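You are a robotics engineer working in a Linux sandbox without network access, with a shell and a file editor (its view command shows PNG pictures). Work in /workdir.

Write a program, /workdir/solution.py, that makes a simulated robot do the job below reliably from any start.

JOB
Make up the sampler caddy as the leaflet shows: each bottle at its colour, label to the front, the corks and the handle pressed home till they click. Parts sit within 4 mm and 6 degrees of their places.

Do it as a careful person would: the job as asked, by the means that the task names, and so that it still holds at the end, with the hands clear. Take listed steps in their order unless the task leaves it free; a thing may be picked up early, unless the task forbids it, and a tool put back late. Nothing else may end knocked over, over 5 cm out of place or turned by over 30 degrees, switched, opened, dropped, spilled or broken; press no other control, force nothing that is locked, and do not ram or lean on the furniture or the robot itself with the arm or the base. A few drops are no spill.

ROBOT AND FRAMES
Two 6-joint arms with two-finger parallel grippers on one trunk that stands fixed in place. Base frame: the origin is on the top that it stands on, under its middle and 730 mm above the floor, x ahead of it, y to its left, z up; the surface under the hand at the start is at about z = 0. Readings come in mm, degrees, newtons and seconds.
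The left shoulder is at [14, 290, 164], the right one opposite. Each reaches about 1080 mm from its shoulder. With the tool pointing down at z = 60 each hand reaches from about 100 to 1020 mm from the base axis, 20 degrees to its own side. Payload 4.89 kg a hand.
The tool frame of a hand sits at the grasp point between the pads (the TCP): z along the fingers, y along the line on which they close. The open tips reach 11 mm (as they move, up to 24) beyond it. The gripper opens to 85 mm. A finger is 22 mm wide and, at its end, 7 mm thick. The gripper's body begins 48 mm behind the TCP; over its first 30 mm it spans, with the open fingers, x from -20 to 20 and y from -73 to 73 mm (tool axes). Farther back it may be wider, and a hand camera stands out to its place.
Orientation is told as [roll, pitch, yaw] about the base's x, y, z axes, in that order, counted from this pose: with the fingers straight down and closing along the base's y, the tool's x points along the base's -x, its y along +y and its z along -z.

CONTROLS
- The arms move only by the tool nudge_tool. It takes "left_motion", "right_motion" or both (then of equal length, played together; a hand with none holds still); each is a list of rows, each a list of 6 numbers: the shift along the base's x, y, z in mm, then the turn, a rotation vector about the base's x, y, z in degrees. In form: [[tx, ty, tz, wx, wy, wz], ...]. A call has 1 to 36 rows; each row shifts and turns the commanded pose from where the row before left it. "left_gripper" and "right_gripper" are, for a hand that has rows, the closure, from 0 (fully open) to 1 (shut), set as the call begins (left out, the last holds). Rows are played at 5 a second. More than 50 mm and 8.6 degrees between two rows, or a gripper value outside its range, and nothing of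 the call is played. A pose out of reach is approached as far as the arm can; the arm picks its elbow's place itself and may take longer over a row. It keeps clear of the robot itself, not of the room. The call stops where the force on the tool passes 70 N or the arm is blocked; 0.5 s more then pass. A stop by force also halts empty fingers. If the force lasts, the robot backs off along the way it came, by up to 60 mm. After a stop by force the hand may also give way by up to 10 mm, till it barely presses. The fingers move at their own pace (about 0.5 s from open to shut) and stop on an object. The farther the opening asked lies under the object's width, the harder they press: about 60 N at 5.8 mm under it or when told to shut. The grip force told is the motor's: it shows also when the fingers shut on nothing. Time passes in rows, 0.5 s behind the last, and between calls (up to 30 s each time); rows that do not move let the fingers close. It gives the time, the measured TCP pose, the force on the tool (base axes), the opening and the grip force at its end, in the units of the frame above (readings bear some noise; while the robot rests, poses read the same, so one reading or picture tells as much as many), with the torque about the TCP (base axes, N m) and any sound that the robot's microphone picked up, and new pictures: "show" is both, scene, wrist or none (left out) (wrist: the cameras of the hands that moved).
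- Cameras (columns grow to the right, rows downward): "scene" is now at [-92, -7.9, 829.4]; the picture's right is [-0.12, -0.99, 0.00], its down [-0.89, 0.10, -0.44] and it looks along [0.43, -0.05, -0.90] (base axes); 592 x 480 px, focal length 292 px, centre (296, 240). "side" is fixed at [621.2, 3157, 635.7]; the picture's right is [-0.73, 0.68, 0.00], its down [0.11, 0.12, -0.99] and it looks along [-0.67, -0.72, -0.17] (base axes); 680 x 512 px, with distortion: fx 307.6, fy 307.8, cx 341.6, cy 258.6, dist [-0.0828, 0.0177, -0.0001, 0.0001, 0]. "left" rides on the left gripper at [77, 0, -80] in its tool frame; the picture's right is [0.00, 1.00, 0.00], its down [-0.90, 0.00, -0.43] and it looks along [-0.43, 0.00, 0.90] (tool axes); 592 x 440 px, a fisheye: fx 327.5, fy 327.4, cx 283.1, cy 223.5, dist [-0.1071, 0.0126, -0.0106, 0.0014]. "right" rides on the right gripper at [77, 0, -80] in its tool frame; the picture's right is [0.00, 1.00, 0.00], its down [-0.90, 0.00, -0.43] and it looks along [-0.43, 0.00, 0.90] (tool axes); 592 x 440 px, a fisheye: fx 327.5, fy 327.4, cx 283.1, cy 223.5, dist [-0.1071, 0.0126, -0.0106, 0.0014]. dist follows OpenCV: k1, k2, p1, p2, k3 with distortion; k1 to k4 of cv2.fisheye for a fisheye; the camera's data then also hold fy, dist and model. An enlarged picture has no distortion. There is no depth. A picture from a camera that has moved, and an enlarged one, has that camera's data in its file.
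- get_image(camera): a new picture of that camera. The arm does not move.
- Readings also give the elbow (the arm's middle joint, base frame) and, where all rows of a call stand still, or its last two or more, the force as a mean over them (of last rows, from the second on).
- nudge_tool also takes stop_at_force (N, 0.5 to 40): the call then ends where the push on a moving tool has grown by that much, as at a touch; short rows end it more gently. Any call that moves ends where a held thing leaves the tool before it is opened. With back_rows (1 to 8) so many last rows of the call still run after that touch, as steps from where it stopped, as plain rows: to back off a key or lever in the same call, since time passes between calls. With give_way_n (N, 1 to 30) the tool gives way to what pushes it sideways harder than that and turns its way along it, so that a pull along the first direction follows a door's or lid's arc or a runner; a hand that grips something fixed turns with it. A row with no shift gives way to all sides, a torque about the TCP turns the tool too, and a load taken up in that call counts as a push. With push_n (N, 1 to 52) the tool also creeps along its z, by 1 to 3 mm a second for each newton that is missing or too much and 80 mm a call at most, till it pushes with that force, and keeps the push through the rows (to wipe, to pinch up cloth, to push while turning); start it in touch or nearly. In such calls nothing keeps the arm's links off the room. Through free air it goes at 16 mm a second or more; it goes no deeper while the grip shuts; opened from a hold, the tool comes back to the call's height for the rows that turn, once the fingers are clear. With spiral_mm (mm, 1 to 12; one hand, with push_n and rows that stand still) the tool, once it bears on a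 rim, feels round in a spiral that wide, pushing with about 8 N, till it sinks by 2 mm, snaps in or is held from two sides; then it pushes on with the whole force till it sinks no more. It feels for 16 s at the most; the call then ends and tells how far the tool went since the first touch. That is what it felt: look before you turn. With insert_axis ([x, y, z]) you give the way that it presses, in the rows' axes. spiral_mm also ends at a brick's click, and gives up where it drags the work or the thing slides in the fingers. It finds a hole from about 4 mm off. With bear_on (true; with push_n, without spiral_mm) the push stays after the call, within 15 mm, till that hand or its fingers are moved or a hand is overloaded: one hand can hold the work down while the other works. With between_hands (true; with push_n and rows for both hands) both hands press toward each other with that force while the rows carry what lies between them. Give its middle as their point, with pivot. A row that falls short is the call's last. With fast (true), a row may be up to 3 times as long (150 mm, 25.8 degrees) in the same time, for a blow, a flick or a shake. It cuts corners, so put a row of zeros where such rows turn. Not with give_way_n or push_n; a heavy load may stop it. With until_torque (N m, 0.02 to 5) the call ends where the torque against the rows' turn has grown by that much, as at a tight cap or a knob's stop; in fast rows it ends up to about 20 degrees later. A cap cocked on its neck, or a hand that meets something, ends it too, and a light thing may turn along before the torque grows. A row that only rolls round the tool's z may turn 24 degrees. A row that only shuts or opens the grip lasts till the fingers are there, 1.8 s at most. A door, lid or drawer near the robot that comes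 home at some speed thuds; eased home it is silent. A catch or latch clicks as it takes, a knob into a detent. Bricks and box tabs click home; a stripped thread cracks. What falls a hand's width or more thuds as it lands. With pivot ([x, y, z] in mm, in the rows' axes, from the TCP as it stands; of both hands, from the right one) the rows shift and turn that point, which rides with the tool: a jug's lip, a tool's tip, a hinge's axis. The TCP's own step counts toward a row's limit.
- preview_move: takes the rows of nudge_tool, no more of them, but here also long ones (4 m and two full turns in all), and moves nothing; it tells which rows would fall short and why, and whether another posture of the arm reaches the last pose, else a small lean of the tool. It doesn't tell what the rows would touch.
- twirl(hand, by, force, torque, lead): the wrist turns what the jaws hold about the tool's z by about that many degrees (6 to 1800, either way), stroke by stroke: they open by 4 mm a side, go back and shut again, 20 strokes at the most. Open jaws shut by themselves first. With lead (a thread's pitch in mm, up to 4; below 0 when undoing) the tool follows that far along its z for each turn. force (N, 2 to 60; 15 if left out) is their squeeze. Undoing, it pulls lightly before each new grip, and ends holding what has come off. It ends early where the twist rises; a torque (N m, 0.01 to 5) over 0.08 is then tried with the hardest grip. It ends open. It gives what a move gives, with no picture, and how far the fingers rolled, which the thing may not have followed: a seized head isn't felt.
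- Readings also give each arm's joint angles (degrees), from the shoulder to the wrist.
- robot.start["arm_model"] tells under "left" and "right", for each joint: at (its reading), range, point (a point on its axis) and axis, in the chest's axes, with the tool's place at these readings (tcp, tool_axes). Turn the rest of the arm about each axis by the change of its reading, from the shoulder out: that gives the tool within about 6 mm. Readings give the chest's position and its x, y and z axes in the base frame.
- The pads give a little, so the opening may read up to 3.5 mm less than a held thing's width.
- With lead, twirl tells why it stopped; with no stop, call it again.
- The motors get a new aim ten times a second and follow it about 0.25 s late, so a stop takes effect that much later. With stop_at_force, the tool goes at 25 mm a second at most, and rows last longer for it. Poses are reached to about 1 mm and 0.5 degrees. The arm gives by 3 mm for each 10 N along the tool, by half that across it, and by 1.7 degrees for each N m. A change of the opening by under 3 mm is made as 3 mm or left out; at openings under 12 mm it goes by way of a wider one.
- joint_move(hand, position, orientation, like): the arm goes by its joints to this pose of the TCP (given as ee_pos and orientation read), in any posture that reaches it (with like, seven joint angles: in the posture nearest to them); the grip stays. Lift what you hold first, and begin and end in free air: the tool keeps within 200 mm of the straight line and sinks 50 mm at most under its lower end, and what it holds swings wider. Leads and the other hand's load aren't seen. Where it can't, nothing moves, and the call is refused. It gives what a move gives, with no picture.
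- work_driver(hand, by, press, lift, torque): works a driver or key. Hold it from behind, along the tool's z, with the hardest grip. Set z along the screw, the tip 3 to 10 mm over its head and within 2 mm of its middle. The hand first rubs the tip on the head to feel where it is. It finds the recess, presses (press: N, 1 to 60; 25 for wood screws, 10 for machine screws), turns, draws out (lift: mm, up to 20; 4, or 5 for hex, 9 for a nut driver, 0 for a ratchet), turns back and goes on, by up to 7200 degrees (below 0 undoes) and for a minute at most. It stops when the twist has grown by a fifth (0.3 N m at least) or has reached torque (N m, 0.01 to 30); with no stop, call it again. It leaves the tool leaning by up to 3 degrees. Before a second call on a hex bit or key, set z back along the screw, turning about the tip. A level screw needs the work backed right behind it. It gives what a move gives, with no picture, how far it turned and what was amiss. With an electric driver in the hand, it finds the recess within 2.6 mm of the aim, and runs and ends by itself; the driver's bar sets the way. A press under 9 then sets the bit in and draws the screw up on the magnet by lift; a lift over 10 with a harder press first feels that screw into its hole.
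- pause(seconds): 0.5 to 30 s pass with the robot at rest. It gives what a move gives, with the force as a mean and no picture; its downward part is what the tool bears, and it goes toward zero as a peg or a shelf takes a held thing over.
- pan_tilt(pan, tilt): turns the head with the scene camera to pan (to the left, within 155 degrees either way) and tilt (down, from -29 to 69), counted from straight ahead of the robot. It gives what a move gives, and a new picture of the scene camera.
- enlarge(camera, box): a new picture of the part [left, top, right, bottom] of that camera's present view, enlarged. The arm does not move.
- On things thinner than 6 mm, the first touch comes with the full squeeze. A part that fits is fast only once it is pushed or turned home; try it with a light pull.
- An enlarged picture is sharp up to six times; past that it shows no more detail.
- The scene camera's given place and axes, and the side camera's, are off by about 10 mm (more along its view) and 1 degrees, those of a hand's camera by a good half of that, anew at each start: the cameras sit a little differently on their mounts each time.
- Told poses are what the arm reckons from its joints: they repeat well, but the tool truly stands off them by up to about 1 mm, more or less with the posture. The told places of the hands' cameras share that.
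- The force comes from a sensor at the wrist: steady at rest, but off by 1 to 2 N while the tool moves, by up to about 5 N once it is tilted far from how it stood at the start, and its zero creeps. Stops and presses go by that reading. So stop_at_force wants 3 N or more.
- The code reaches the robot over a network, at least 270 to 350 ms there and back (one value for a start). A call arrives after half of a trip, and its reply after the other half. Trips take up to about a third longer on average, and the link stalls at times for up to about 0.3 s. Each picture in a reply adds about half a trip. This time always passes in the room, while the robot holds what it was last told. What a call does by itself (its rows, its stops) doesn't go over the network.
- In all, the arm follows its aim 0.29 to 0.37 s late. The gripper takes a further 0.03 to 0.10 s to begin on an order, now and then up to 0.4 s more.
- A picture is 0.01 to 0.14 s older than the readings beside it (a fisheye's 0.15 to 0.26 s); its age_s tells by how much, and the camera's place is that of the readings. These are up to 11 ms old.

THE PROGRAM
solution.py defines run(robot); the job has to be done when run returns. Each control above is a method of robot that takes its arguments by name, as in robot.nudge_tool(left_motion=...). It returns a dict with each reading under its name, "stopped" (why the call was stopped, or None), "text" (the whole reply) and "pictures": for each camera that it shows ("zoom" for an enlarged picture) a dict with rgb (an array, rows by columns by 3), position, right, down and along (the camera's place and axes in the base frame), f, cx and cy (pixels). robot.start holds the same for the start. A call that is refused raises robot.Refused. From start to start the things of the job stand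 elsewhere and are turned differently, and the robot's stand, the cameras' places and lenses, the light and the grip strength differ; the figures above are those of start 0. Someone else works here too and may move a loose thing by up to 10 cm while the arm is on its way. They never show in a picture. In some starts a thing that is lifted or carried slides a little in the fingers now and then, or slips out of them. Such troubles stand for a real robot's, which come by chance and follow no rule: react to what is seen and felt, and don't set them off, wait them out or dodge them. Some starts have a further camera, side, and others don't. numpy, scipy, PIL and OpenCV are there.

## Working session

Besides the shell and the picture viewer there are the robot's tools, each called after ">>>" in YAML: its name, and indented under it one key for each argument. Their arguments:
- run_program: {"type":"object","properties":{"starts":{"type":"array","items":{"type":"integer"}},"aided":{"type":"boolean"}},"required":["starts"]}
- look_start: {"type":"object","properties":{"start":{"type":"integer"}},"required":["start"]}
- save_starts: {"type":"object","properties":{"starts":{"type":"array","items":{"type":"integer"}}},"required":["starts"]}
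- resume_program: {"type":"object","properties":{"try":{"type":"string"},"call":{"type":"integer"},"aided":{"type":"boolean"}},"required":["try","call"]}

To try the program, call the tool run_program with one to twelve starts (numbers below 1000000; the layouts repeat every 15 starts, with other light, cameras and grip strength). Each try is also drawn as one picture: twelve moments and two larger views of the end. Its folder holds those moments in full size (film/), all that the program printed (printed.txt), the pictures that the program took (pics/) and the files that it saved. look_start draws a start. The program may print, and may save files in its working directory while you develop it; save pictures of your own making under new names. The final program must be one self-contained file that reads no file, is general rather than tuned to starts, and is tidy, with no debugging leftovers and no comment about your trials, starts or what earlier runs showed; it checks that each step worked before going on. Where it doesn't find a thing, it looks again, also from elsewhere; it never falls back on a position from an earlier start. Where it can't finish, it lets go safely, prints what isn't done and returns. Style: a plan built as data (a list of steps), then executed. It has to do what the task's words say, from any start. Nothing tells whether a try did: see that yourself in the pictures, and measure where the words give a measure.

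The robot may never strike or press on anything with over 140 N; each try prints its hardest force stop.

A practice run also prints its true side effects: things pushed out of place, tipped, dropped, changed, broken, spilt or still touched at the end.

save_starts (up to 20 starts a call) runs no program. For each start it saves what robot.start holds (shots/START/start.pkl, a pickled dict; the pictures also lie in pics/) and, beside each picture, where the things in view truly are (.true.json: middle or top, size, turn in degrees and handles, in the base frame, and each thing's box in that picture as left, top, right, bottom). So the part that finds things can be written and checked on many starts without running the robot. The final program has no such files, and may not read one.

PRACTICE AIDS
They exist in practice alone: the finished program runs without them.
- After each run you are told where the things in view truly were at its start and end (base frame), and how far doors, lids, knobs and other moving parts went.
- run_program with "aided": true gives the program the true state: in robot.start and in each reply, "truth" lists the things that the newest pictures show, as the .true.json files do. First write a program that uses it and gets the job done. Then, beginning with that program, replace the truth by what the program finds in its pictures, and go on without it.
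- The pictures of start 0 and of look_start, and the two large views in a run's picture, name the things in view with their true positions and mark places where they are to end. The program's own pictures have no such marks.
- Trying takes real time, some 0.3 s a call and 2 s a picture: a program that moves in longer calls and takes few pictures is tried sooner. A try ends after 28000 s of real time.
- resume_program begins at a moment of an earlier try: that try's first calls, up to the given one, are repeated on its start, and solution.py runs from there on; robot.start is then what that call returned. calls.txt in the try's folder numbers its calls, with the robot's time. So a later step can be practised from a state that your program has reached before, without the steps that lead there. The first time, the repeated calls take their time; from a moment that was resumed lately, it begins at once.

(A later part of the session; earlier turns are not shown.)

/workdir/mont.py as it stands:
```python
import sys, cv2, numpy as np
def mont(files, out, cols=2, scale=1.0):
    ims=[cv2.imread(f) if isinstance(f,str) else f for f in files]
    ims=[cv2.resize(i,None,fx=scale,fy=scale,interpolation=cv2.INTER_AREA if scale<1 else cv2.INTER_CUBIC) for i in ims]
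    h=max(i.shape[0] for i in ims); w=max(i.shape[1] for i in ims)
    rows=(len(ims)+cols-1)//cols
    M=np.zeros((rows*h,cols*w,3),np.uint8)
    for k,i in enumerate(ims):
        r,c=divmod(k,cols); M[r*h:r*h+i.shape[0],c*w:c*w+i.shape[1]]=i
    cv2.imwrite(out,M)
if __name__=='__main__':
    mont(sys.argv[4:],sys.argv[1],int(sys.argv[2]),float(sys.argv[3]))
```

```bash
cd /workdir && cat src/55_scene.py
```

```text
# ---------------------------------------------------------------- what is where

TABLE = ((0, -560), (620, 560))
SURVEY = [  # the camera's aim on the table, its distance, the tool's yaw and pitch
    ((270, 130), 440, 0, 30), ((280, 290), 420, 55, -3), ((280, 290), 400, 130, -3), ((330, -60), 440, -20, 10),
    ((320, -270), 400, -90, 0), ((320, -330), 380, -30, 0), ((320, -330), 380, -130, 0)]
CALIBRATION = [(-130, 230, (0, 10, 20)), (-45, 310, (25, 15, 35)), (40, 220, (-10, 5, 20)), (125, 250, (15, 0, 30))]
PRINTED, SURE, SEEN, UNSURE = 0.2, 0.68, 0.55, 0.5


def camera_at(target, distance, yaw, pitch):
    """The tool pose at which the camera looks at target from that distance."""
    axes = pointing_down(yaw, pitch)
    return frame(target - axes @ (CAMERA[:3, 3] + distance * CAMERA[:3, 2]), axes)


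class Scene:
    """Finds the parts with the hands' cameras and keeps track of them. One hand works at a time."""

    def __init__(self, robot):
        self.robot, self.hands, self.hand = robot, [Hand(robot, "left"), Hand(robot, "right")], None
        self.parts, self.caddy, self.bottle_for = [], None, {}
        self.overview, self.surveys, self.bare, self.refuted = [], 0, [], []

    def known(self):
        return [part for part in self.parts if not (part.missing or part.seat is not None and self.caddy.missing)]

    def use(self, hand):
        """Take the other hand out of this one's way."""
        if self.hand is not hand:
            other = self.hands[hand is self.hands[0]]
            other.travel_to_any([other.stowed, other.ready][other.load is not None:])
            self.hand = hand

    def free_opening(self):
        return FULL_OPENING if self.hand.load is None else None

    def survey(self):
        """Whole pictures of the table, from other sides each time."""
        self.use(self.hands[0])
        views, swing = [], (0, 25, -25)[self.surveys % 3]
        self.surveys += 1
        for spot, distance, yaw, pitch in SURVEY:
            poses = [camera_at(np.r_[spot, 0], distance, yaw + change, pitch) for change in (swing, 0, -swing - 15)]
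            poses = [shifted(pose, (0, 0, max(0, self.hand.safe_height(pose) - pose[2, 3]))) for pose in poses]
            with contextlib.suppress(Fault):
                self.hand.travel_to_any([pose for pose in poses if self.hand.strain(pose) < 5], self.free_opening())
                views.append(self.hand.look())
        if not views:
            raise Fault("the table cannot be looked at")
        return views

    def look_from_best(self, middle, distance, worth, points=None):
        """A picture of a spot from the reachable tool pose that is worth most."""
        self.use(self.hands[0])
        hand, options = self.hand, []
        for extra, yaw, pitch in itertools.product((0, 70, 140), AROUND, (-20, -5, 10, 25, 40)):
            pose = camera_at(middle, distance + extra, yaw, pitch)
            if pose[2, 3] >= hand.safe_height(pose) and hand.strain(pose) < 8:
                way = np.abs(hand.posture(pose) - hand.posture(hand.pose)) @ (6, 1, 1, 2, 2, 2) / 1000
                options.append((hand.strain(pose) + way - worth(pose), pose))
        hand.travel_to_any([pose for _, pose in sorted(options, key=lambda pair: pair[0])[:30]], self.free_opening())
        return hand.look(points, 20)

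    def look_round(self, middle, distance, points, count=3):
        """Pictures of a spot, from well apart."""
        views = []

        def worth(pose):
            ray = (pose @ CAMERA)[:3, 3] - middle
            novelty = min([40] + [angle_between(ray, view.camera()[:3, 3] - middle) for view in views])
            return novelty / 5 - abs(angle_between(ray, EZ) - 22) / 12 - np.linalg.norm(ray) / 150

        for _ in range(count):
            with contextlib.suppress(Fault):
                views.append(self.look_from_best(middle, distance, worth, points))
        if len(views) < 2:
            raise Fault("there is no way to look from two sides")
        return views

    def doubts(self, part):
        return sum(name == part.name and np.linalg.norm(at - part.middle()) < 10 for name, at in self.refuted)

    def likeliest(self, found, count):
        """Of (merit, part) pairs, the best parts that stand in the place neither of a known one nor of each other."""
        chosen, discount = [], 0.7 if count > 1 else 1
        for merit, part in sorted(found, key=lambda pair: -pair[0] * discount ** self.doubts(pair[1])):
            twins = [other for other in self.known() + chosen if other.name == part.name and other.hand is None]
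            gaps = [np.linalg.norm(part.middle() - twin.middle()) - (27 if part.sunk else 15) for twin in twins]
            if merit > 0.03 and min(gaps, default=1) > 0 and len(chosen) < count:
                print('   spot', part.name, '%.3f' % merit, part.middle(), part.pose[2, 2:], note_error(part))  # dev
                chosen.append(part)
        return chosen

    def spot(self, top, name, count):
        """The parts of this name that a top view suggests, standing as they were laid out; the likeliest first."""
        found = []
        for score, pose in top.candidates(name, 4 * max(count, KIT[name][1]) + 4):
            part = Part(name, pose)
            spin = 160 / np.abs(part.shape.points - part.kind.middle).max()
            search(top.views, part, [3, 3, 0, 0, 0, spin], self.known(), 1.0)
            refine(top.views, [part], [(part, part.pose, [2, 2, 0.3, 0.05, 0.05, spin])], self.known(), (1.2, 0.7))
            found.append((score * support(top.views, part, self.known(), (0, 1), 1.0), part))
        return self.likeliest(found, count)

    def hunt(self, views, name, bounds, parts, count):
        """The likeliest among these parts and others of the name that lie anyhow within the bounds."""
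        hunt, spin = Hunt(views, name), 120 / KIT[name][0].lever
        if name != "caddy":
            parts = parts + [Part(name, pose) for pose in hunt.candidates(*bounds, 8 * count)]
        for part in parts:
            refine(views, [part], [(part, part.pose, [2, 2, 2, spin, spin, spin])], self.known(), (2, 1.2, 0.7, 0.4))
            part.rest(part.pose)
        scores = hunt.scores(np.array([part.pose[:3, :3] for part in parts]).reshape(-1, 3, 3),
                             np.array([part.middle() for part in parts]).reshape(-1, 3))
        merits = [score * weakest_side(views, part, self.known()) for score, part in zip(scores, parts)]
        return self.likeliest(zip(merits, parts), count)

    def suspects(self, name, near):
        """What may be the part, round where it was and then all over the table."""
        for local in (True, False)[near is None:]:
            views = self.look_round(np.r_[near, 20], 350, None, 5) if local else self.survey()
            bounds = (near - 210, near + 210) if local else TABLE
            yield from self.hunt(views, name, bounds, self.spot(TopView(views, *bounds), name, 2), 3)

    def inspect(self, suspect):
        """Measure a suspect's whole pose from close by. Gives how sure a find it is, and the part."""
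        views, at = self.look_round(suspect.middle(), 230, suspect.points()), suspect.middle()
        search(views, suspect, [4, 4, 4, 1, 1, 4], self.known())
        part, = self.hunt(views, suspect.name, (at[:2] - 12, at[:2] + 12), [suspect], 1) or [suspect]
        freedom = [(view.slack, np.eye(4), [0.7, 0.7, 0.3, 0.03, 0.03, 0.03]) for view in views]
        refine(views, [part], freedom + [(part, part.pose, [1, 1, 0.5] + [60 / part.kind.lever] * 3)], self.known())
        quality = weakest_side(views, part, self.known()) * 0.9 ** self.doubts(part)
        note_fit('inspect', views[-1], part, quality, self)  # dev
        if quality < SURE:
            self.refuted.append((part.name, at))
        return quality, part

    def seek(self, name, near):
        """Find a part, at best for sure."""
        finds = [(UNSURE, None)]
        for suspect in self.suspects(name, near):
            with contextlib.suppress(Fault):
                finds.append(self.inspect(suspect))
            if finds[-1][0] >= SURE:
                break
        part = max(finds, key=lambda find: find[0])[1]
        if part is None:
            raise Fault(f"the {name} cannot be found")
        return part

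    def fetch(self, name):
        """A loose part of this name, its place known."""
        loose = [part for part in self.parts if part.name == name and part.seat is None]
        missing = [part for part in loose if part.missing]
        if loose and not missing:
            return loose[0]
        found = self.seek(name, missing[0].middle()[:2] if missing else None)
        self.parts = [found] + [part for part in self.parts if part not in missing[:1]]
        self.mind_shoulders()
        return found

    def lose(self, part, why):
        part.missing = True
        raise Fault(f"the {part.name} {why}")

    def find_front(self, part):
        """Turn a part's pose so that its printed side is in front. Gives a close picture of that side."""
        def odds(side):
            detail, view = max(((print_detail(view, part, side, self.known()), view) for view in self.overview),
                               key=lambda pair: pair[0])
            faces_robot = (part.pose @ upright(0, 0, 0, side))[0, 1]
            return print_contrast(view, part, side) if detail > 0.2 else PRINTED * (0.7 + 0.3 * faces_robot)

        def worth(pose):
            return 30 * min(print_detail(Sight(self.hand, pose, self.hand.lens), part, side, self.known()), 0.45)

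        print('   odds', part.name, np.array([odds(side) for side in part.kind.sides]))  # dev
        for side in sorted(part.kind.sides, key=odds, reverse=True):
            view = self.look_from_best(part.middle(), 240, worth, part.points())
            if not self.fit_resting(view, part, 5, 0.5):
                self.lose(part, "is not where it was")
            print('   side', side, '%.2f %.2f' % (print_detail(view, part, side, self.known()), print_contrast(view, part, side)))  # dev
            if print_detail(view, part, side, self.known()) > 0.3 and print_contrast(view, part, side) > PRINTED:
                part.pose, part.blank = part.pose @ upright(0, 0, 0, side), False
                note_fit('front', view, part, 0, self)  # dev
                return view
        self.lose(part, "shows no print")

    def calibrate(self, hand):
        """Measure how the camera sits on the hand, from pictures of the caddy at several turns of the wrist."""
        self.use(hand)
        caddy, views = self.caddy, []
        middle = apply(caddy.pose, (0, 0, 60))
        azimuth, before = hand.posture(camera_at(middle, 250, 0, 0))[0], caddy.pose
        for spin, distance, pitches in CALIBRATION:
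            poses = [camera_at(middle, distance + more, azimuth + spin, pitch) for more in (0, 60) for pitch in pitches]
            poses = [pose for pose in poses if pose[2, 3] > hand.safe_height(pose) - 25]
            with contextlib.suppress(Fault):
                hand.travel_to_any(sorted(poses, key=lambda pose: round(min(hand.strain(pose), 99))), FULL_OPENING)
                views.append(hand.look(caddy.points(), 25))
        caddy.pose = on_table(caddy.pose)
        freedom = [(caddy, caddy.pose, [8, 8, 0.2, 0.05, 0.05, 2]), (hand.mount, np.eye(4), [5, 5, 5, 0.6, 0.6, 0.6])]
        freedom += [(view.slack, np.eye(4), [0.3, 0.3, 0.3, 0.05, 0.05, 0.05]) for view in views]
        refine(views, [caddy], freedom, self.known(), (7, 5, 4, 3, 2, 1, 0.5, 0.3, 0.2))
        print('mount', untwist(hand.mount.pose), np.array([support([v], caddy, self.known(), (0, 1)) for v in views]))  # dev
        if len(views) < 3 or min(support([view], caddy, self.known(), (0, 1)) for view in views) < SEEN:
            hand.mount.pose, caddy.pose = np.eye(4), before
            hand.handicap *= 3
            self.lose(caddy, "does not look the same from all sides")
        hand.calibrated, hand.white = True, white_of(views)
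        self.overview += views
        self.follow_caddy()

    def find_caddy(self):
        self.parts, self.overview = [], self.survey()
        self.parts = self.spot(TopView(self.overview, *TABLE), "caddy", 1)
        if not self.parts:
            raise Fault("the caddy cannot be found")
        self.caddy = self.parts[0]
        self.calibrate(self.hand)

    def read_colours(self):
        """Find the caddy's front, and match the bottles to the fields of its strip in the order of their hues."""
        self.regain_caddy()
        hues = [hue(shade) for shade in chroma(print_colours(self.find_front(self.caddy), self.caddy, 0))]
        bottles = sorted((name for name in KIT if KIT[name][0] is BOTTLE), key=lambda name: hue(KIT[name][3]))
        self.bottle_for = {CELLS[k]: name for k, name in zip(np.argsort(hues), bottles)}
        print('   hues', np.array(hues), self.bottle_for)  # dev

    def take_stock(self):
        top = TopView([view for view in self.overview if view.lens.fisheye is not None], *TABLE)
        self.bare = top.bare_spots()
        for name, (kind, count, *_) in KIT.items():
            if kind is not CADDY:
                self.parts += self.spot(top, name, count)
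        places = np.array([part.pose[:2, 3] for part in self.parts])
        across = np.linalg.svd(places - places.mean(0))[2][1]
        for hand in self.hands:
            hand.room = upright(*places.mean(0), 0, wrap(heading(across), 180))
        self.mind_shoulders()
        print('   room', self.hand.room[:2, 3], heading(self.hand.room[:, 0]), self.hands[0].swing_limit)  # dev

    def mind_shoulders(self):
        for hand in self.hands:
            hand.keep_clear_of(np.vstack([part.points() for part in self.parts]))

    def regain_caddy(self):
        """If the caddy has gone missing, find it again, with all that is in it."""
        caddy, before, hand = self.caddy, self.caddy.pose, self.hand
        for suspect in self.suspects("caddy", caddy.middle()[:2]) if caddy.missing else ():
            caddy.pose = on_table(suspect.pose) @ upright(0, 0, 0, 180 * (suspect.pose[:3, 0] @ before[:3, 0] < 0))
            caddy.missing = False
            self.follow_caddy()
            with contextlib.suppress(Fault):
                self.find_front(caddy)
                break
            caddy.pose, caddy.missing = before, True
        if caddy.missing:
            raise Fault("the caddy cannot be found")
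        self.follow_caddy()
        self.use(hand)

    def follow_caddy(self):
        for part in self.parts:
            if part.seat is not None:
                part.pose = self.caddy.pose @ part.seat

    def best_fit(self, view, part, poses, sigma, axes, spreads=(0.8, 0.4, 0.25)):
        """Leave a part at that one of these poses which the picture bears out best; the first has a head start."""
        fits = []
        for pose in poses:
            part.pose = pose
            refine([view], [part], [(part, pose, sigma)], self.known(), spreads)
            fits.append((support([view], part, self.known(), axes), part.pose))
        quality, part.pose = fits[int(np.argmax([fit[0] + 0.1 * (k == 0) for k, fit in enumerate(fits)]))]
        if len(poses) > 2: print('     fits', ' '.join('%02d' % (100 * f[0]) for f in fits))  # dev
        return quality

    def fit_resting(self, view, part, reach, needed):
        """Correct a resting part's place by up to reach. False if the picture does not show it there."""
        before, spin = part.pose, 0 if part.kind is CORK and part.stands() else reach * 0.6
        search([view], part, [reach, reach, 0, 0, 0, spin], self.known())
        freedom = [(part, part.pose, [3, 3, 0.1, 0.03, 0.03, 0.01 + spin]),
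                   (view.slack, np.eye(4), [0.05, 0.05, 0.4, 0.02, 0.02, 0.02])]
        refine([view], [part], freedom, self.known())
        quality = support([view], part, self.known(), () if part.sunk else (0, 1), 0.8)
        note_fit('rest', view, part, quality, self, before)  # dev
        if quality < needed:
            part.pose = before
        return quality >= needed

    def track_caddy(self, view, reach, axes=(0, 1)):
        """Keep to the caddy's pose unless the picture shows that it has moved. False if it is not seen nearby."""
        caddy, before = self.caddy, self.caddy.pose
        search([view], caddy, [reach, reach, 0, 0, 0, reach * 0.6], self.known())
        self.best_fit(view, caddy, [before, caddy.pose], [0.6, 0.6, 0.1, 0.03, 0.03, 0.4], (0, 1), (1.2, 0.6, 0.3, 0.2))
        self.follow_caddy()
        yokes = [part for part in self.parts if part.kind is YOKE and part.seat is not None]
        quality = max([support([view], caddy, self.known(), axes, 0.8)]
                      + [support([view], yoke, self.known(), axes, 1.5) for yoke in yokes])
        note_fit('track', view, caddy, quality, self, before)  # dev
        if quality < SEEN:
            caddy.pose = before
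            self.follow_caddy()
        return quality >= SEEN

    def fit_held(self, view, part, knocked=False):
        """Keep to the pose that a part was taken in, unless the picture shows that it has slid or turned."""
        before, hand = part.pose, part.hand
        sigma = [0.35, 0.5, 0.35, 0.7, 0.3, 1]
        if part.kind is BOTTLE and part.stands() and not part.blank:
            part.hold(hand, part.pose @ upright(0, 0, 0, bottle_spin(view, part)))
        if part.kind is HANDLE:
            legs = [apply(part.world(), [(x, -22, PIN), (x, 22, PIN)]) for x in (-PIN_X, PIN_X)]
            close = hand.look(max(legs, key=lambda leg: leg[0] @ hand.pose[:3, 0]), 10)
            rolls = [before @ part.pivot @ twist([0, 0, 0, roll, 0, 0]) @ inverse(part.pivot)
                     for roll in sorted(range(-12, 13), key=abs)]
            self.best_fit(close, part, rolls, [0.35, 0.5, 0.35, 0.5, 0.3, 0.5], (3,))
            note_fit('roll', close, part, 0, self, before)  # dev
            sigma[3] = 0.3
        rises = 1.5 * (round(part.slid() / 1.5) - np.arange(18))
        slides = [shifted(part.pose, rise * view.tool[2, :3]) for rise in sorted(rises, key=abs)]
        quality = self.best_fit(view, part, slides, sigma, (0, 2, 4))
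        part.hold(hand, part.pose)
        if knocked or quality < 0.45:
            poses = [part.pose]
            for start in (before, part.pose):
                part.pose = start
                search([view], part, [5, 0.6, 5, 1, 12, 2], self.known())
                refine([view], [part], [(part, part.pose, [2, 0.4, 2, 0.5, 2, 1])], self.known())
                poses.append(part.pose)
            quality = self.best_fit(view, part, poses, sigma, (0, 2, 4))
            part.hold(hand, part.pose)
        note_fit('held', view, part, quality, self, before)  # dev
```

```bash
cd /workdir && cat src/30_parts.py
```

```text
# ---------------------------------------------------------------- the parts (origin under the middle, front to -y)

PITCH, FLOOR, WALL, POST, PIN_X = 47.1, 8.0, 44.8, 112.0, 100.65
BOTTLE_HEIGHT, SHOULDER, YOKE_THICK, STEM, PIN, BOARD = 135.0, 88.0, 5.8, 14.7, 19.5, 8.0
CELLS = [k * PITCH for k in (-1.5, -0.5, 0.5, 1.5)]


def caddy_shape():
    shape = Shape(6)
    length, width, inner, gap, groove, depth = 109.5, 29.95, 91.8, 21.4, 3.12, 3.4
    for k in (-1, 1):
        shape.path([(k * length, -width, POST), (k * length, width, POST),
                    (k * inner, width, POST), (k * inner, -width, POST)], closed=True)
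        shape.ring((k * PIN_X, 0, POST), 4.63, count=12)
        shape.solid((k * inner, -width, 0), (k * length, width, POST))
        shape.solid((-inner, k * (gap + depth), 0), (inner, k * width, WALL))
        shape.line((k * length, -width, 3), (k * length, width, 3))
        shape.line((-length, k * width, 3), (length, k * width, 3))
        shape.line((k * inner, -gap, FLOOR), (k * inner, gap, FLOOR))
        shape.line((-inner, k * width, WALL), (inner, k * width, WALL))
        for j in (-1, 1):
            shape.line((k * length, j * width, 3), (k * length, j * width, POST))
            shape.line((k * inner, j * width, WALL), (k * inner, j * width, POST))
        ends = [-inner, -PITCH - groove, -PITCH + groove, -groove, groove, PITCH - groove, PITCH + groove, inner]
        for a, b in zip(ends[::2], ends[1::2]):
            shape.line((a, k * gap, WALL), (b, k * gap, WALL))
            shape.line((a, k * gap, FLOOR), (b, k * gap, FLOOR))
            shape.solid((a, k * gap, 0), (b, k * width, WALL))
        for x in (-PITCH, 0, PITCH):
            shape.path([(x - groove, k * gap, WALL), (x - groove, k * (gap + depth), WALL),
                        (x + groove, k * (gap + depth), WALL), (x + groove, k * gap, WALL)])
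    shape.solid((-inner, -width, 0), (inner, width, FLOOR))
    return shape


def divider_shape():
    shape = Shape(6, 1)
    shape.box((-2.43, -23.6, 1.5), (2.43, 23.6, 58.5), 0.3)
    for k in (-1, 1):
        shape.line((-2.2, k * 22.3, 58.5), (2.2, k * 22.3, 58.5), facing=(0, k, 0))
    shape.solid((-2.4, -23.5, 3), (2.4, 23.5, 58.4))
    return shape


def bottle_shape():
    shape = Shape(6, fringe=6)
    shape.box((-17.4, -17.4, 6), (17.4, 17.4, SHOULDER), 2, above=20)
    shape.box((-20.1, -20.1, 0), (20.1, 20.1, 90), 4.5, above=20)
    shape.solid((-16.9, -16.9, 6), (16.9, 16.9, 87.5))
    shape.rod((0, 0, 103), (0, 0, 133), 10.5, solid=False)
    shape.ring((0, 0, BOTTLE_HEIGHT + 0.2), 8.45, count=16)
    shape.ring((0, 0, BOTTLE_HEIGHT + 0.2), 9.0, count=16)
    shape.spacing = 3
    for x in (-15, 15):
        shape.line((x, -20.4, 41.4), (x, -20.4, 83.2), facing=-EY)
    for z in (41.4, 46.3, 74.3, 83.2):
        shape.line((-15, -20.4, z), (15, -20.4, z), facing=-EY)
    return shape


def yoke_shape():
    shape = Shape(8)
    shape.box((-109.5, -21, 0), (109.5, 21, YOKE_THICK), 0.3)
    shape.solid((-109.5, -21, 0), (109.5, 21, YOKE_THICK))
    for x in CELLS:
        shape.ring((x, 0, YOKE_THICK), 12.25)
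    for k in (-1, 1):
        shape.ring((k * PIN_X, 0, YOKE_THICK), 5.5, count=12)
    return shape


def cork_shape():
    shape = Shape(4)
    shape.ring((0, 0, 27), 13.4, count=24)
    shape.ring((0, 0, 26), 14.4, count=24)
    shape.ring((0, 0, STEM), 14.4, count=24)
    shape.rod((0, 0, STEM), (0, 0, 26), 14.4)
    shape.rod((0, 0, 2), (0, 0, STEM), 7)
    return shape


def handle_shape():
    shape, height, bend = Shape(6), 94.5, 16
    shape.rod((-41, 0, height), (41, 0, height), 9.9)
    for k in (-1, 1):
        shape.ring((k * 45.15, 0, height), 7.4, axis=EX, count=12)
        shape.rod((k * 47, 0, height), (k * (PIN_X - bend), 0, height), 3.85)
        arc = [(k * (PIN_X - bend + bend * np.sin(a)), 0, height - bend + bend * np.cos(a))
               for a in np.linspace(0, np.pi / 2, 5)]
        for a, b in zip(arc, arc[1:]):
            shape.rod(a, b, 3.85)
        shape.rod((k * PIN_X, 0, PIN + 8), (k * PIN_X, 0, height - bend), 3.85)
        shape.rod((k * PIN_X, 0, 4), (k * PIN_X, 0, PIN), 3.9)
        shape.rod((k * PIN_X, 0, PIN), (k * PIN_X, 0, PIN + 4.8), 7.95)
        shape.ring((k * PIN_X, 0, PIN + 4.8), 7.95, count=40)
    return shape


def lattice(xs, ys, zs):
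    return np.array(list(itertools.product(xs, ys, zs)), float)


def rolled(axis, angle, height):
    """A stance: turned about the middle of the foot, which ends up at this height."""
    return frame((0, 0, height), turn(axis, angle))


@dataclass(eq=False)
class Kind:
    """What all parts of one kind share, in a part's own frame."""
    shape: Shape
    height: float
    cores: np.ndarray         # points that show its colour
    laid_out: float = 0.0     # the height of its foot in its rack or on its board
    racked: float = 0.0       # how much of it its rack hides
    prints: tuple = ()        # patches of its front, each in another colour than the next
    sides: tuple = ()         # turns that bring another side, alike but for the print, to the front
    symmetry: tuple = (0,)    # turns that leave it the same
    reversible: bool = False  # whether it is the same upside down
    entry: float = 0.0        # the height over the table at which it enters its seat
    grip: tuple = ()          # standing: its width, the height of the finger tips, the tool's yaws
    pinches: tuple = ()       # fallen: the closing line, its width, a point and how far the tips go beyond that
    halfway: tuple = ()       # stances in which it can be left on its way to standing

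    def __post_init__(self):
        self.middle = np.array([0, 0, self.height / 2])
        self.lever = np.linalg.norm(self.shape.points - self.middle, axis=1).max()
        self.flips = [np.eye(4), rolled(EX, 180, self.height)][:1 + self.reversible]


AROUND = tuple(range(0, 360, 30))
CADDY = Kind(caddy_shape(), POST, lattice((-104, -97, 97, 104), (-25.5, 25.5), (POST,)), sides=(0, 180),
             prints=[lattice((x - 12, x + 12), (-30,), (19, 24, 29)) for x in CELLS])
DIVIDER = Kind(divider_shape(), 58.0, lattice((0,), (-18, 0, 18), (55,)), laid_out=BOARD, racked=16.0,
               symmetry=(0, 180), reversible=True, entry=WALL, grip=(5.0, 45.0, (90, -90)),
               pinches=[(EX, 5.0, (0, 0, 29), -13), (EY, 48.0, (0, 0, 15), 12), (EY, 48.0, (0, 0, 43), 12),
                        (EZ, 58.0, (0, -12, 29), 12), (EZ, 58.0, (0, 12, 29), 12)],
               halfway=[rolled(EX, angle, 24) for angle in (-90, 90)])
BOTTLE = Kind(bottle_shape(), BOTTLE_HEIGHT, lattice((-13, 13), (-13, -6, 6, 13), (82,)), laid_out=BOARD,
              sides=(0, 90, 180, 270), entry=66.0, grip=(21.0, 107.0, (90, 70, 110, 45, 135)),
              prints=[lattice((-10, 0, 10), (-20.4,), (78, 79.5)), lattice((-11, 11), (-20.4,), (57, 63, 69)),
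                      lattice((-2, 0, 2), (-20.4,), (60, 62, 64))],
              pinches=[(axis, 40.2, (0, 0, z), 12) for axis in (EX, EY) for z in (65, 45)])
YOKE = Kind(yoke_shape(), YOKE_THICK, lattice((-90, -PITCH, 0, PITCH, 90), (-14, 0, 14), (YOKE_THICK,)), laid_out=16.0,
            symmetry=(0, 180), reversible=True, entry=FLOOR + BOTTLE_HEIGHT, grip=(42.0, -3.0, (0, 180)),
            pinches=[(EY, 42.0, (0, 0, 3), 6)])
CORK = Kind(cork_shape(), 27.0, lattice((-7, 7), (-7, 7), (24,)), laid_out=9.3, racked=STEM - 0.5,
            symmetry=AROUND, entry=FLOOR + BOTTLE_HEIGHT, grip=(28.6, STEM + 1.5, AROUND),
            pinches=[(turn(EZ, spin) @ EX, 28.6, (0, 0, 24), 6) for spin in range(0, 180, 15)],
            halfway=[rolled(turn(EZ, spin) @ EX, 90, 14.4) for spin in AROUND])
HANDLE = Kind(handle_shape(), 104.5, lattice((-38, -19, 0, 19, 38), (0,), (90.5, 98.5)), laid_out=8.5, racked=PIN - 0.5,
              symmetry=(0, 180), entry=POST + YOKE_THICK, grip=(19.8, 82.5, (0, 180)),
              pinches=[(EY, 19.8, (0, 0, 94.5), 12), (EX, 7.7, (-PIN_X, 0, 62), 10), (EX, 7.7, (PIN_X, 0, 62), 10)])

# name: kind, count, palest and deepest shade as (red - green, yellow - blue) in log units against the table
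KIT = {
    "caddy": (CADDY, 1, (-0.2, -0.55), (-0.9, -1.42)),
    "yoke": (YOKE, 1, (0.14, 0.85), (0.19, 1.5)),
    "handle": (HANDLE, 1, (0.2, 0.19), (0.48, 0.66)),
    "lemon bottle": (BOTTLE, 1, (0.01, 0.2), (0.03, 0.9)),
    "pistachio bottle": (BOTTLE, 1, (-0.05, 0.11), (-0.16, 0.33)),
    "aniseed bottle": (BOTTLE, 1, (-0.12, -0.12), (-0.65, -0.58)),
    "melon bottle": (BOTTLE, 1, (0.22, 0.32), (0.5, 0.98)),
    "cork": (CORK, 4, (0.15, 0.12), (0.4, 0.48)),
    "divider": (DIVIDER, 3, (0.12, 0.27), (0.29, 0.6)),
}


class Part(Body):
    """A part at rest (fits turn it about level axes), held, or in its seat (a pose in the caddy's frame)."""

    def __init__(self, name, pose):
        self.name, self.kind = name, KIT[name][0]
        super().__init__(self.kind.shape)
        self.seat, self.home, self.width, self.missing, self.clicked = None, pose, 0.0, False, False
        self.blank, self.taken = bool(self.kind.sides), None
        self.rest(pose)

    def rest(self, pose):
        """Take on this pose, the right way up, and level if it is nearly so."""
        kind = self.kind
        pose = max((pose @ flip for flip in kind.flips), key=lambda flipped: flipped[2, 2])
        level = turn(EZ, heading(pose[:3, 0]))
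        if angle_between(pose[:3, 2], EZ) < 150 / kind.lever:
            pose = frame(apply(pose, kind.middle) - kind.middle, level)
        self.pose, self.pivot = pose, frame(kind.middle, pose[:3, :3].T @ level)
        self.sunk = kind.racked * (self.stands() and abs(pose[2, 3] - kind.laid_out) < 2.5)

    def hold(self, hand, pose):
        """From now on the pose counts from this hand's tool frame, and fits turn it about the pads' middle."""
        self.hand, self.pose, self.pivot, self.sunk = hand, pose, inverse(pose) @ frame((0, 0, 12)), 0.0
        hand.load = self

    def slid(self):
        """How much lower the held part seems to hang than when it was taken."""
        return max(0, (self.taken - self.pose)[:3, 3] @ self.hand.pose[2, :3])

    def leave(self, pose):
        self.hand.load = None
        self.hand, self.pose, self.pivot = None, pose, np.eye(4)

    def world(self):
        return self.pose if self.hand is None else self.hand.pose @ self.pose

    def points(self):
        return apply(self.world(), self.shape.points)

    def middle(self):
        return apply(self.world(), self.kind.middle)

    def ground(self):
        """How low the fingers may go beside it."""
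        return min(self.pose[2, 3], BOARD) + 0.8 if self.stands() else self.points()[:, 2].min()

    def stands(self):
        return self.world()[2, 2] > 0.9
```

```bash
cd /workdir && cat g2.py g4.py pf.sh ed.py; tail -30 runs/018_start72/full.txt | cut -c1-220
```

```text
# offline: plan the picks for all layouts with the new strain
from dev import *
import json, builtins
NAMES = {'sampler caddy': 'caddy', 'caddy divider': 'divider', 'neck yoke': 'yoke', 'wood topped cork': 'cork', 'caddy handle': 'handle',
         'lemon sampler bottle': 'lemon bottle', 'melon sampler bottle': 'melon bottle', 'pistachio sampler bottle': 'pistachio bottle', 'aniseed sampler bottle': 'aniseed bottle'}
def job_of(s):
    class R: start=pickle.load(open(f'shots/{s}/start.pkl','rb'))
    j=Job(R)
    for f in glob.glob(f'shots/{s}/**/*.true.json',recursive=True):
        d=json.load(open(f)); d=d['things'] if isinstance(d,dict) else d
        for t in d:
            if t['name'] in NAMES:
                n=NAMES[t['name']]; k=KIT[n][0]; p=upright(t['centre'][0],t['centre'][1],k.laid_out,t['yaw'])
                if not any(q.name==n and np.linalg.norm(q.pose[:3,3]-p[:3,3])<20 for q in j.parts): j.parts.append(Part(n,p))
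    if len(j.parts)<12: return None
    j.caddy=[p for p in j.parts if p.name=='caddy'][0]
    places = np.array([part.pose[:2, 3] for part in j.parts]); across = np.linalg.svd(places - places.mean(0))[2][1]
    for h in j.hands: h.room = upright(*places.mean(0), 0, wrap(heading(across), 180)); h.reaches=lambda p:True
    j.use=lambda h:setattr(j,'hand',h); j.hand=j.hands[0]; j.mind_shoulders(); return j
if __name__=='__main__':
  for s in range(15):
    j=job_of(s)
    if j is None: continue
    out=[]; P=builtins.print; builtins.print=lambda *a:out.append('%s %.1f%s'%(a[1][:3],a[2],'R'*(a[3]=='right')))
    lim=j.hands[0].swing_limit
    B=dict(zip(CELLS,['lemon bottle','melon bottle','pistachio bottle','aniseed bottle']))
    for st in PLAN:
        if st[0]!='fit': continue
        n=B[st[2]] if st[1]=='bottle' else st[1]; c=[p for p in j.parts if p.name==n and p.seat is None]
        if not c: continue
        part=c[0]; slot=upright(st[2],0,st[3])
        try:
            _,_,_,goal=j.choose(part,[j.caddy.pose@slot@upright(0,0,0,sp) for sp in part.kind.symmetry]); part.pose=goal; part.seat=slot; j.mind_shoulders()
        except Fault: out.append(n+' FAIL')
    builtins.print=P; print(s,len(j.parts),j.hand.room[:2,3].round(),'%.0f lim %.0f'%(heading(j.hand.room[:,0]),lim),' '.join(out))
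from g2 import *
j=job_of(0)
for h in j.hands:
    for a,b in ((h.pose,h.stowed),(h.stowed,frame((150,-280*1,200),pointing_down(90,25)))):
        r=h.route(a,b); print(h.name,len(r))
        for p in r[::3]: print('  ',p[:3,3].round(),h.posture(p).round(),round(np.linalg.norm(h.forearm_end(h.posture(p)))),round(h.strain(p),1))
#!/bin/bash
# pf.sh RUN FROM_PATTERN NLINES [width]
awk -v p="$2" '$0~p{f=1} f' runs/$1/full.txt | grep -v 'NEW PLACE\|     fits\|PREVIEW\|   spot' | sed 's/stopped in row/row/; s/; the commanded pose is now the measured one//; s/it sank and bears again, or is held from two sides/SANK/; s/  */ /g; s/vs truth/vt/' | head -$3 | cut -c1-${4:-150}
def sub(p,*pairs):
    p='/workdir/'+p; s=open(p).read()
    for a,b in pairs:
        assert s.count(a)==1,(p,a,s.count(a)); s=s.replace(a,b)
    open(p,'w').write(s)
def cut(p,a,b,new):
    p='/workdir/'+p; s=open(p).read(); i=s.index(a); j=s.index(b,i) if b else len(s); open(p,'w').write(s[:i]+new+s[j:])
   PREVIEW left hand would fall short: row 17, 18 (row 17: the arm would meet the robot's body; short by 15.0 mm and 2.0 degrees; no clear posture reaches the last pose from here; it does with the tool turned by [-14.0, 
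   PREVIEW left hand would fall short: row 22, 23, 24, 25 (row 22: the arm would meet the robot's body; short by 33.0 mm and 1.0 degrees; no clear posture reaches the last pose from here; it does with the tool turned by 
   PREVIEW left hand would fall short: row 20, 21, 22, 23 (row 20: the arm would meet the robot's body; short by 18.0 mm and 2.0 degrees; no clear posture reaches the last pose from here; it does with the tool turned by 
fit the bottle at -24 mm: row 23 steps farther than a row can; nothing moved
   odds melon bottle [0.14 0.08 0.14 0.2 ]
   PREVIEW left hand would fall short: row 17, 18 (row 17: the arm would meet the robot's body; short by 15.0 mm and 2.0 degrees; no clear posture reaches the last pose from here; it does with the tool turned by [-14.0, 
   PREVIEW left hand would fall short: row 22, 23, 24, 25 (row 22: the arm would meet the robot's body; short by 33.0 mm and 1.0 degrees; no clear posture reaches the last pose from here; it does with the tool turned by 
   PREVIEW left hand would fall short: row 20, 21, 22, 23 (row 20: the arm would meet the robot's body; short by 18.0 mm and 2.0 degrees; no clear posture reaches the last pose from here; it does with the tool turned by 
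fit the bottle at -24 mm: row 23 steps farther than a row can; nothing moved
   odds melon bottle [0.14 0.08 0.14 0.2 ]
   PREVIEW left hand would fall short: row 17, 18 (row 17: the arm would meet the robot's body; short by 15.0 mm and 2.0 degrees; no clear posture reaches the last pose from here; it does with the tool turned by [-14.0, 
   PREVIEW left hand would fall short: row 22, 23, 24, 25 (row 22: the arm would meet the robot's body; short by 33.0 mm and 1.0 degrees; no clear posture reaches the last pose from here; it does with the tool turned by 
   PREVIEW left hand would fall short: row 20, 21, 22, 23 (row 20: the arm would meet the robot's body; short by 18.0 mm and 2.0 degrees; no clear posture reaches the last pose from here; it does with the tool turned by 
fit the bottle at -24 mm: row 23 steps farther than a row can; nothing moved
   odds melon bottle [0.14 0.08 0.14 0.2 ]
   PREVIEW left hand would fall short: row 17, 18 (row 17: the arm would meet the robot's body; short by 15.0 mm and 2.0 degrees; no clear posture reaches the last pose from here; it does with the tool turned by [-14.0, 
   PREVIEW left hand would fall short: row 22, 23, 24, 25 (row 22: the arm would meet the robot's body; short by 33.0 mm and 1.0 degrees; no clear posture reaches the last pose from here; it does with the tool turned by 
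   PREVIEW left hand would fall short: row 20, 21, 22, 23 (row 20: the arm would meet the robot's body; short by 18.0 mm and 2.0 degrees; no clear posture reaches the last pose from here; it does with the tool turned by 
fit the bottle at -24 mm: row 23 steps farther than a row can; nothing moved
   odds melon bottle [0.14 0.08 0.14 0.2 ]
   PREVIEW left hand would fall short: row 17, 18 (row 17: the arm would meet the robot's body; short by 15.0 mm and 2.0 degrees; no clear posture reaches the last pose from here; it does with the tool turned by [-14.0, 
   PREVIEW left hand would fall short: row 22, 23, 24, 25 (row 22: the arm would meet the robot's body; short by 33.0 mm and 1.0 degrees; no clear posture reaches the last pose from here; it does with the tool turned by 
   PREVIEW left hand would fall short: row 20, 21, 22, 23 (row 20: the arm would meet the robot's body; short by 18.0 mm and 2.0 degrees; no clear posture reaches the last pose from here; it does with the tool turned by 
fit the bottle at -24 mm: row 23 steps farther than a row can; nothing moved
   odds melon bottle [0.14 0.08 0.14 0.2 ]
   PREVIEW left hand would fall short: row 17, 18 (row 17: the arm would meet the robot's body; short by 15.0 mm and 2.0 degrees; no clear posture reaches the last pose from here; it does with the tool turned by [-14.0, 
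   PREVIEW left hand would fall short: row 22, 23, 24, 25 (row 22: the arm would meet the robot's body; short by 33.0 mm and 1.0 degrees; no clear posture reaches the last pose from here; it does with the tool turned by 
   PREVIEW left hand would fall short: row 20, 21, 22, 23 (row 20: the arm would meet the robot's body; short by 18.0 mm and 2.0 degrees; no clear posture reaches the last pose from here; it does with the tool turned by 
fit the bottle at -24 mm: row 23 steps farther than a row can; nothing moved
Not done: fit the bottle at -24 mm; fit the bottle at 24 mm; fit the bottle at 71 mm; fit the yoke at 0 mm; fit the cork at -71 mm; press the cork at -71 mm; fit the cork at -24 mm; press the cork at -24 mm; fit the cork
```

```bash
cd /workdir && cat dev.py | head -120; cat devhooks.py; cat x_quiet.py; cat x_fumble.py
```

```text
import pickle, glob, sys, os
from mont import mont
for _f in sorted(glob.glob('/workdir/src/*.py')):
    exec(compile(open(_f).read(),_f,'exec'))
np.set_printoptions(precision=2,suppress=True,linewidth=170)
note_error=lambda *a:''
class FakeHand:
    def __init__(s,pose,opening=85,mount=None): s.pose,s.opening,s.mount=pose,opening,mount or Body()
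def logview(l,mount=None):
    return View(l['pic'],FakeHand(frame(l['p'],l['R']),l.get('w',85),mount))
def draw(view,bodies,others=(),scale=1,tol=0.5,gr=False):
    im=cv2.cvtColor(view.rgb,cv2.COLOR_RGB2BGR); im=cv2.resize(im,None,fx=scale,fy=scale,interpolation=cv2.INTER_CUBIC)
    for e in edges_of([view],bodies,others,3):
        near=np.abs(e.offsets)<np.maximum(tol*e.scale,1.0)[:,None]; ok=(e.strength*near).max(1)>0
        for p,n,o in zip(e.pixels,e.normals,ok):
            t=np.array([-n[1],n[0]])*2; q=lambda x:tuple(int(v) for v in np.rint(((x+.5)*scale-.5)*16))
            cv2.line(im,q(p-t),q(p+t),(0,255,0) if o else (0,0,255),1,cv2.LINE_AA,4)
    return im
def measure(views,build,dims,bodies,freedom,free_dims,others=(),spreads=(2,1.5,1,.7,.5,.3,.2,.15,.15),sig=3.):
    """fit dims of a shape together with poses"""
    memo=[]; orig=Shape.pieces; state={'k':0}
    def pieces(self,length):
        if state['k']>=len(memo): memo.append(orig(self,length))
        state['k']+=1; return memo[state['k']-1]
    def make(d):
        state['k']=0; Shape.pieces=pieces
        try: return build(**d)
        finally: Shape.pieces=orig
    d0=dict(dims); dims=dict(dims)
    prior=np.r_[np.concatenate([1/np.square(s) for _,_,s in freedom]),np.full(len(free_dims),1/sig**2)]
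    for spread in spreads:
        sh=make(dims)
        for b in bodies: b.shape=sh
        alts=[make({**dims,k:dims[k]+.05}) for k in free_dims]
        found=edges_of(views,bodies,others,3*spread+1); slopes=[]
        for e in found:
            parts=[e.jacobian(b) for b,_,_ in freedom]; pl=e.view.place(e.body); eye=inverse(pl)[:3,3]
            ex=[((a.outline(eye)[e.index]-e.points)*20*(e.slope@pl[:3,:3])).sum(1)[:,None] for a in alts]
            slopes.append(np.hstack([np.zeros((e.count,6)) if p is None else p for p in parts]+ex))
        away=np.r_[np.concatenate([b.away_from(x) for b,x,_ in freedom]),[dims[k]-d0[k] for k in free_dims]]
        step=np.zeros(len(prior))
        for _ in range(8):
            N=np.diag(prior); pull=-prior*away
            for e,s in zip(found,slopes):
                o,w=e.match(s@step,spread); w=w/(.36+(.15*e.scale)**2); N+=s.T@(s*w[:,None]); pull+=s.T@(w*o)
            step=np.linalg.solve(N,pull)
        for k,(b,_,_) in enumerate(freedom): b.step(step[6*k:6*k+6])
        for k,s in zip(free_dims,step[6*len(freedom):]): dims[k]+=s
    sd=np.sqrt(np.diag(np.linalg.inv(N)))[6*len(freedom):]
    print('  '.join(f'{k}={dims[k]:.2f}({s:.2f})' for k,s in zip(free_dims,sd)))
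    for b in bodies: b.shape=make(dims)
    return dims
def kind_of(name):
    return dict(caddy=CADDY, divider=DIVIDER, yoke=YOKE, cork=CORK, handle=HANDLE, bottle=BOTTLE)[name.split()[-1]]
class Log:
    def __init__(s,run):
        s.dir=glob.glob(f'/workdir/runs/{run:03d}_*')[0] if isinstance(run,int) else f'/workdir/runs/{run}'; s.log=pickle.load(open(s.dir+'/log.pkl','rb')); s.fits=s.log['fits']; s.n=len(s.log['views'])
    def view(s,i,mount=None):
        l=s.log['views'][i]; pic={**l['pic'],'rgb':cv2.imdecode(l['pic']['rgb'],1)}
        v=View(pic,FakeHand(l['tool'],l['w'],mount or Body(pose=l['mount'].copy()))); v.truth=l['truth']; v.index=i; return v
    def fit(s,k):
        f=s.fits[k]; v=s.view(f['view']); v.slack.pose=f['slack'].copy()
        def mk(n,p,h):
            q=Part(n,p.copy()); q.blank=False
            if h: q.sunk=0; q.hand=v.hand; q.pivot=inverse(q.pose)@frame((0,0,12))
            return q
        return v,mk(f['name'],f['pose'],f['held']),[mk(*o) for o in f['others']]
    def find(s,view,tag=None,name=None):
        return [k for k,f in enumerate(s.fits) if f['view']==view and tag in (None,f['tag']) and name in (None,f['name'])]
    def show(s,views,out='tmp/a.png',cols=3,scale=1,plain=False):
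        ims=[]
        for i in views:
            ks=s.find(i); v=s.view(i); im=cv2.cvtColor(v.rgb,cv2.COLOR_RGB2BGR)
            if ks and not plain:
                fs=[s.fit(k) for k in ks]; v=fs[-1][0]; bodies=list({p.name:p for _,p,_ in fs}.values())
                im=draw(v,bodies,[o for o in fs[-1][2] if not any(o.name==b.name and np.allclose(o.pose,b.pose,atol=12) for b in bodies)])
            cv2.putText(im,str(i),(5,22),0,.8,(255,255,255),2); ims.append(im)
        mont(ims,out,cols,scale)


# dev hooks
import pickle, time
np.set_printoptions(precision=2, suppress=True, linewidth=200)
LOG = dict(views=[], fits=[], truth={})
TRUTH = {}
NAMES = {'sampler caddy': 'caddy', 'caddy divider': 'divider', 'neck yoke': 'yoke', 'wood topped cork': 'cork', 'caddy handle': 'handle',
         'lemon sampler bottle': 'lemon bottle', 'melon sampler bottle': 'melon bottle', 'pistachio sampler bottle': 'pistachio bottle', 'aniseed sampler bottle': 'aniseed bottle'}
def kind_of(name):
    return dict(caddy=CADDY, divider=DIVIDER, yoke=YOKE, cork=CORK, handle=HANDLE, bottle=BOTTLE)[name.split()[-1]]
def things(truth):
    if truth is None: return []
    if isinstance(truth, dict): truth = truth.get('things', sum([v if isinstance(v, list) else v.get('things', []) for v in truth.values() if isinstance(v, (list, dict))], []))
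    return [t for t in truth if t['name'] in NAMES]
def note_call(hand, chunk, options):
    r = hand.reply
    extra = {k: v for k, v in r.items() if k not in ('text', 'pictures', 'truth', 'stopped', 'clock') and not k.startswith(('left', 'right', 'chest', 'head', 'stop', 'hardest'))}
    touch = 'changed by as much' in (r['stopped'] or '')
    if extra or not touch and (r['stopped'] or apart(hand.pose, chunk[-1])[0] > 3 and 'push_n' not in options):
        print('   [%.0f]' % r['clock'], hand.name, 'at', hand.pose[:3, 3], 'off', row(hand.pose, chunk[-1]), 'f', hand.force, 'w', hand.opening, (r['stopped'] or '')[:160], extra)
    LOG['clock'] = r['clock']; LOG.setdefault('calls', []).append({k: v for k, v in r.items() if k not in ('pictures', 'truth', 'text')})
def note_view(view, reply):
    pic = reply['pictures'].get('zoom') or reply['pictures'][view.hand.name]
    view.index = len(LOG['views']); view.truth = things(reply.get('truth'))
    LOG['views'].append(dict(pic={**pic, 'rgb': cv2.imencode('.jpg', pic['rgb'], [cv2.IMWRITE_JPEG_QUALITY, 97, cv2.IMWRITE_JPEG_SAMPLING_FACTOR, cv2.IMWRITE_JPEG_SAMPLING_FACTOR_444])[1]}, tool=view.tool, w=view.hand.opening, hand=view.hand.name, mount=view.mount.pose.copy(), truth=view.truth, clock=LOG.get('clock')))
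    for t in view.truth:
        seen = TRUTH.setdefault('seen', [])
        if np.linalg.norm(view.tool[:3, 3] - t['centre']) > 90 or view.hand.opening > 44:
            if not any(u['name'] == t['name'] and np.linalg.norm(np.subtract(u['centre'], t['centre'])) < 4 and abs(wrap(u['yaw'] - t['yaw'])) < 5 for u in seen):
                seen.append(t)
                if view.index > 6 and not (abs(t['centre'][1] + 60) < 170 and t['tilt'] < 3 and NAMES[t['name']] != 'caddy'): print('     NEW PLACE', t['name'], t['centre'], t['yaw'], 'tilt', t['tilt'])
    TRUTH['last'] = view.truth
    TRUTH.setdefault('all', []).extend(view.truth)
def nearest_truth(part, truth):
    middle = apply(part.world(), (0, 0, part.kind.height / 2))
    c = [t for t in truth if NAMES[t['name']] == part.name]
    return min(c, key=lambda t: np.linalg.norm(middle - t['centre'])) if c else None
def note_fit(tag, view, part, quality, job, before=None):
    t = nearest_truth(part, view.truth); w = part.world(); s = ''
    if t:
        s = 'vs truth %s yaw %.1f tilt %s' % (apply(w, (0, 0, part.kind.height / 2)) - t['centre'], wrap(heading(w[:, 0]) - t['yaw'], 360 if part.kind in (BOTTLE, CADDY) else 180), t['tilt'])
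    if t and tag == 'held':
        e = apply(part.hand.pose @ part.taken, (0, 0, part.kind.height / 2)) - t['centre']
        if np.abs(e).max() > 1.8: s += ' SLIDE %s' % -e
    print('  [%.0f] v%d %s %s q=%.2f' % (LOG.get('clock', 0), view.index, tag, part.name, quality), w[:3, 3], '' if before is None else 'moved %s' % part.away_from(before), s)
    LOG['fits'].append(dict(view=view.index, tag=tag, name=part.name, pose=part.pose.copy(), held=part.hand is not None, q=quality, before=before, firm=part.taken, slack=view.slack.pose.copy(),
                            others=[(p.name, p.pose.copy(), p.hand is not None) for p in job.known() if p is not part]))
def note_error(part):
    t = nearest_truth(part, TRUTH.get('all', [])[-120:])
    return '' if t is None else 'vs truth %s' % (part.middle() - t['centre'])
def note_end():
    pickle.dump(LOG, open('log.pkl', 'wb'))
_run = run
def run(robot):
    try: _run(robot)
    finally: note_end()

_run2 = run
def run(robot):
    import builtins; P = builtins.print; lines = []
    builtins.print = lambda *a: lines.append(' '.join(map(str, a)))
    try: _run2(robot)
    finally:
        builtins.print = P; open('full.txt', 'w').write('\n'.join(lines))
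        for l in lines:
            if l.startswith(('fit', 'press', 'find', 'take', 'read', 'Not', 'The')): P(l[:130])
        for k, v in LOG['calls'][-1].items():
            if k.startswith('hardest'): P(k, v)

# practice only: let go of some parts after the lift to exercise the recovery
_pick = Job.pick
def pick(self, part, seats):
    goal = _pick(self, part, seats)
    if not hasattr(self, 'rng'):
        self.rng = np.random.default_rng(int(abs(self.caddy.pose[0, 3]) * 1000)); self.fumbled = []
    key = part.name.split()[-1]
    if part.stands() and self.fumbled.count(key) < dict(divider=2, bottle=1, cork=1, yoke=0, handle=0)[key] and self.rng.random() < 0.7:
        self.fumbled.append(key); hand, rng = part.hand, self.rng
        hand.rise(rng.uniform(70, 130))
        if key == 'cork': hand.move(shifted(hand.aim, np.r_[rng.normal(0, 15, 2), 0]))
        hand.move(hand.aim @ twist(rng.normal(0, 1, 6) * [1, .5, 0, 1, 2, 1] * (3 if key == 'bottle' else 1)))
        hand.fingers(part.width + 10); hand.rise(30)
        print('FUMBLE', part.name)
        raise Fault('fumbled')
    if self.rng.random() < 0.1 and self.fumbled.count('caddy') < 2:
        self.fumbled.append('caddy'); a = self.rng.uniform(0, 6.3); d = self.rng.uniform(25, 80)
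        self.caddy.pose = shifted(self.caddy.pose, (d * np.cos(a), d * np.sin(a), 0)) @ upright(0, 0, 0, self.rng.normal(0, 3)); self.follow_caddy()
        print('FUMBLE caddy estimate', d)
    return goal
Job.pick = pick
_run2 = run
def run(robot):
    import builtins; P = builtins.print; lines = []
    builtins.print = lambda *a: lines.append(' '.join(map(str, a)))
    try: _run2(robot)
    finally:
        builtins.print = P; open('full.txt', 'w').write('\n'.join(lines)); P(lines[-1][:200])
```

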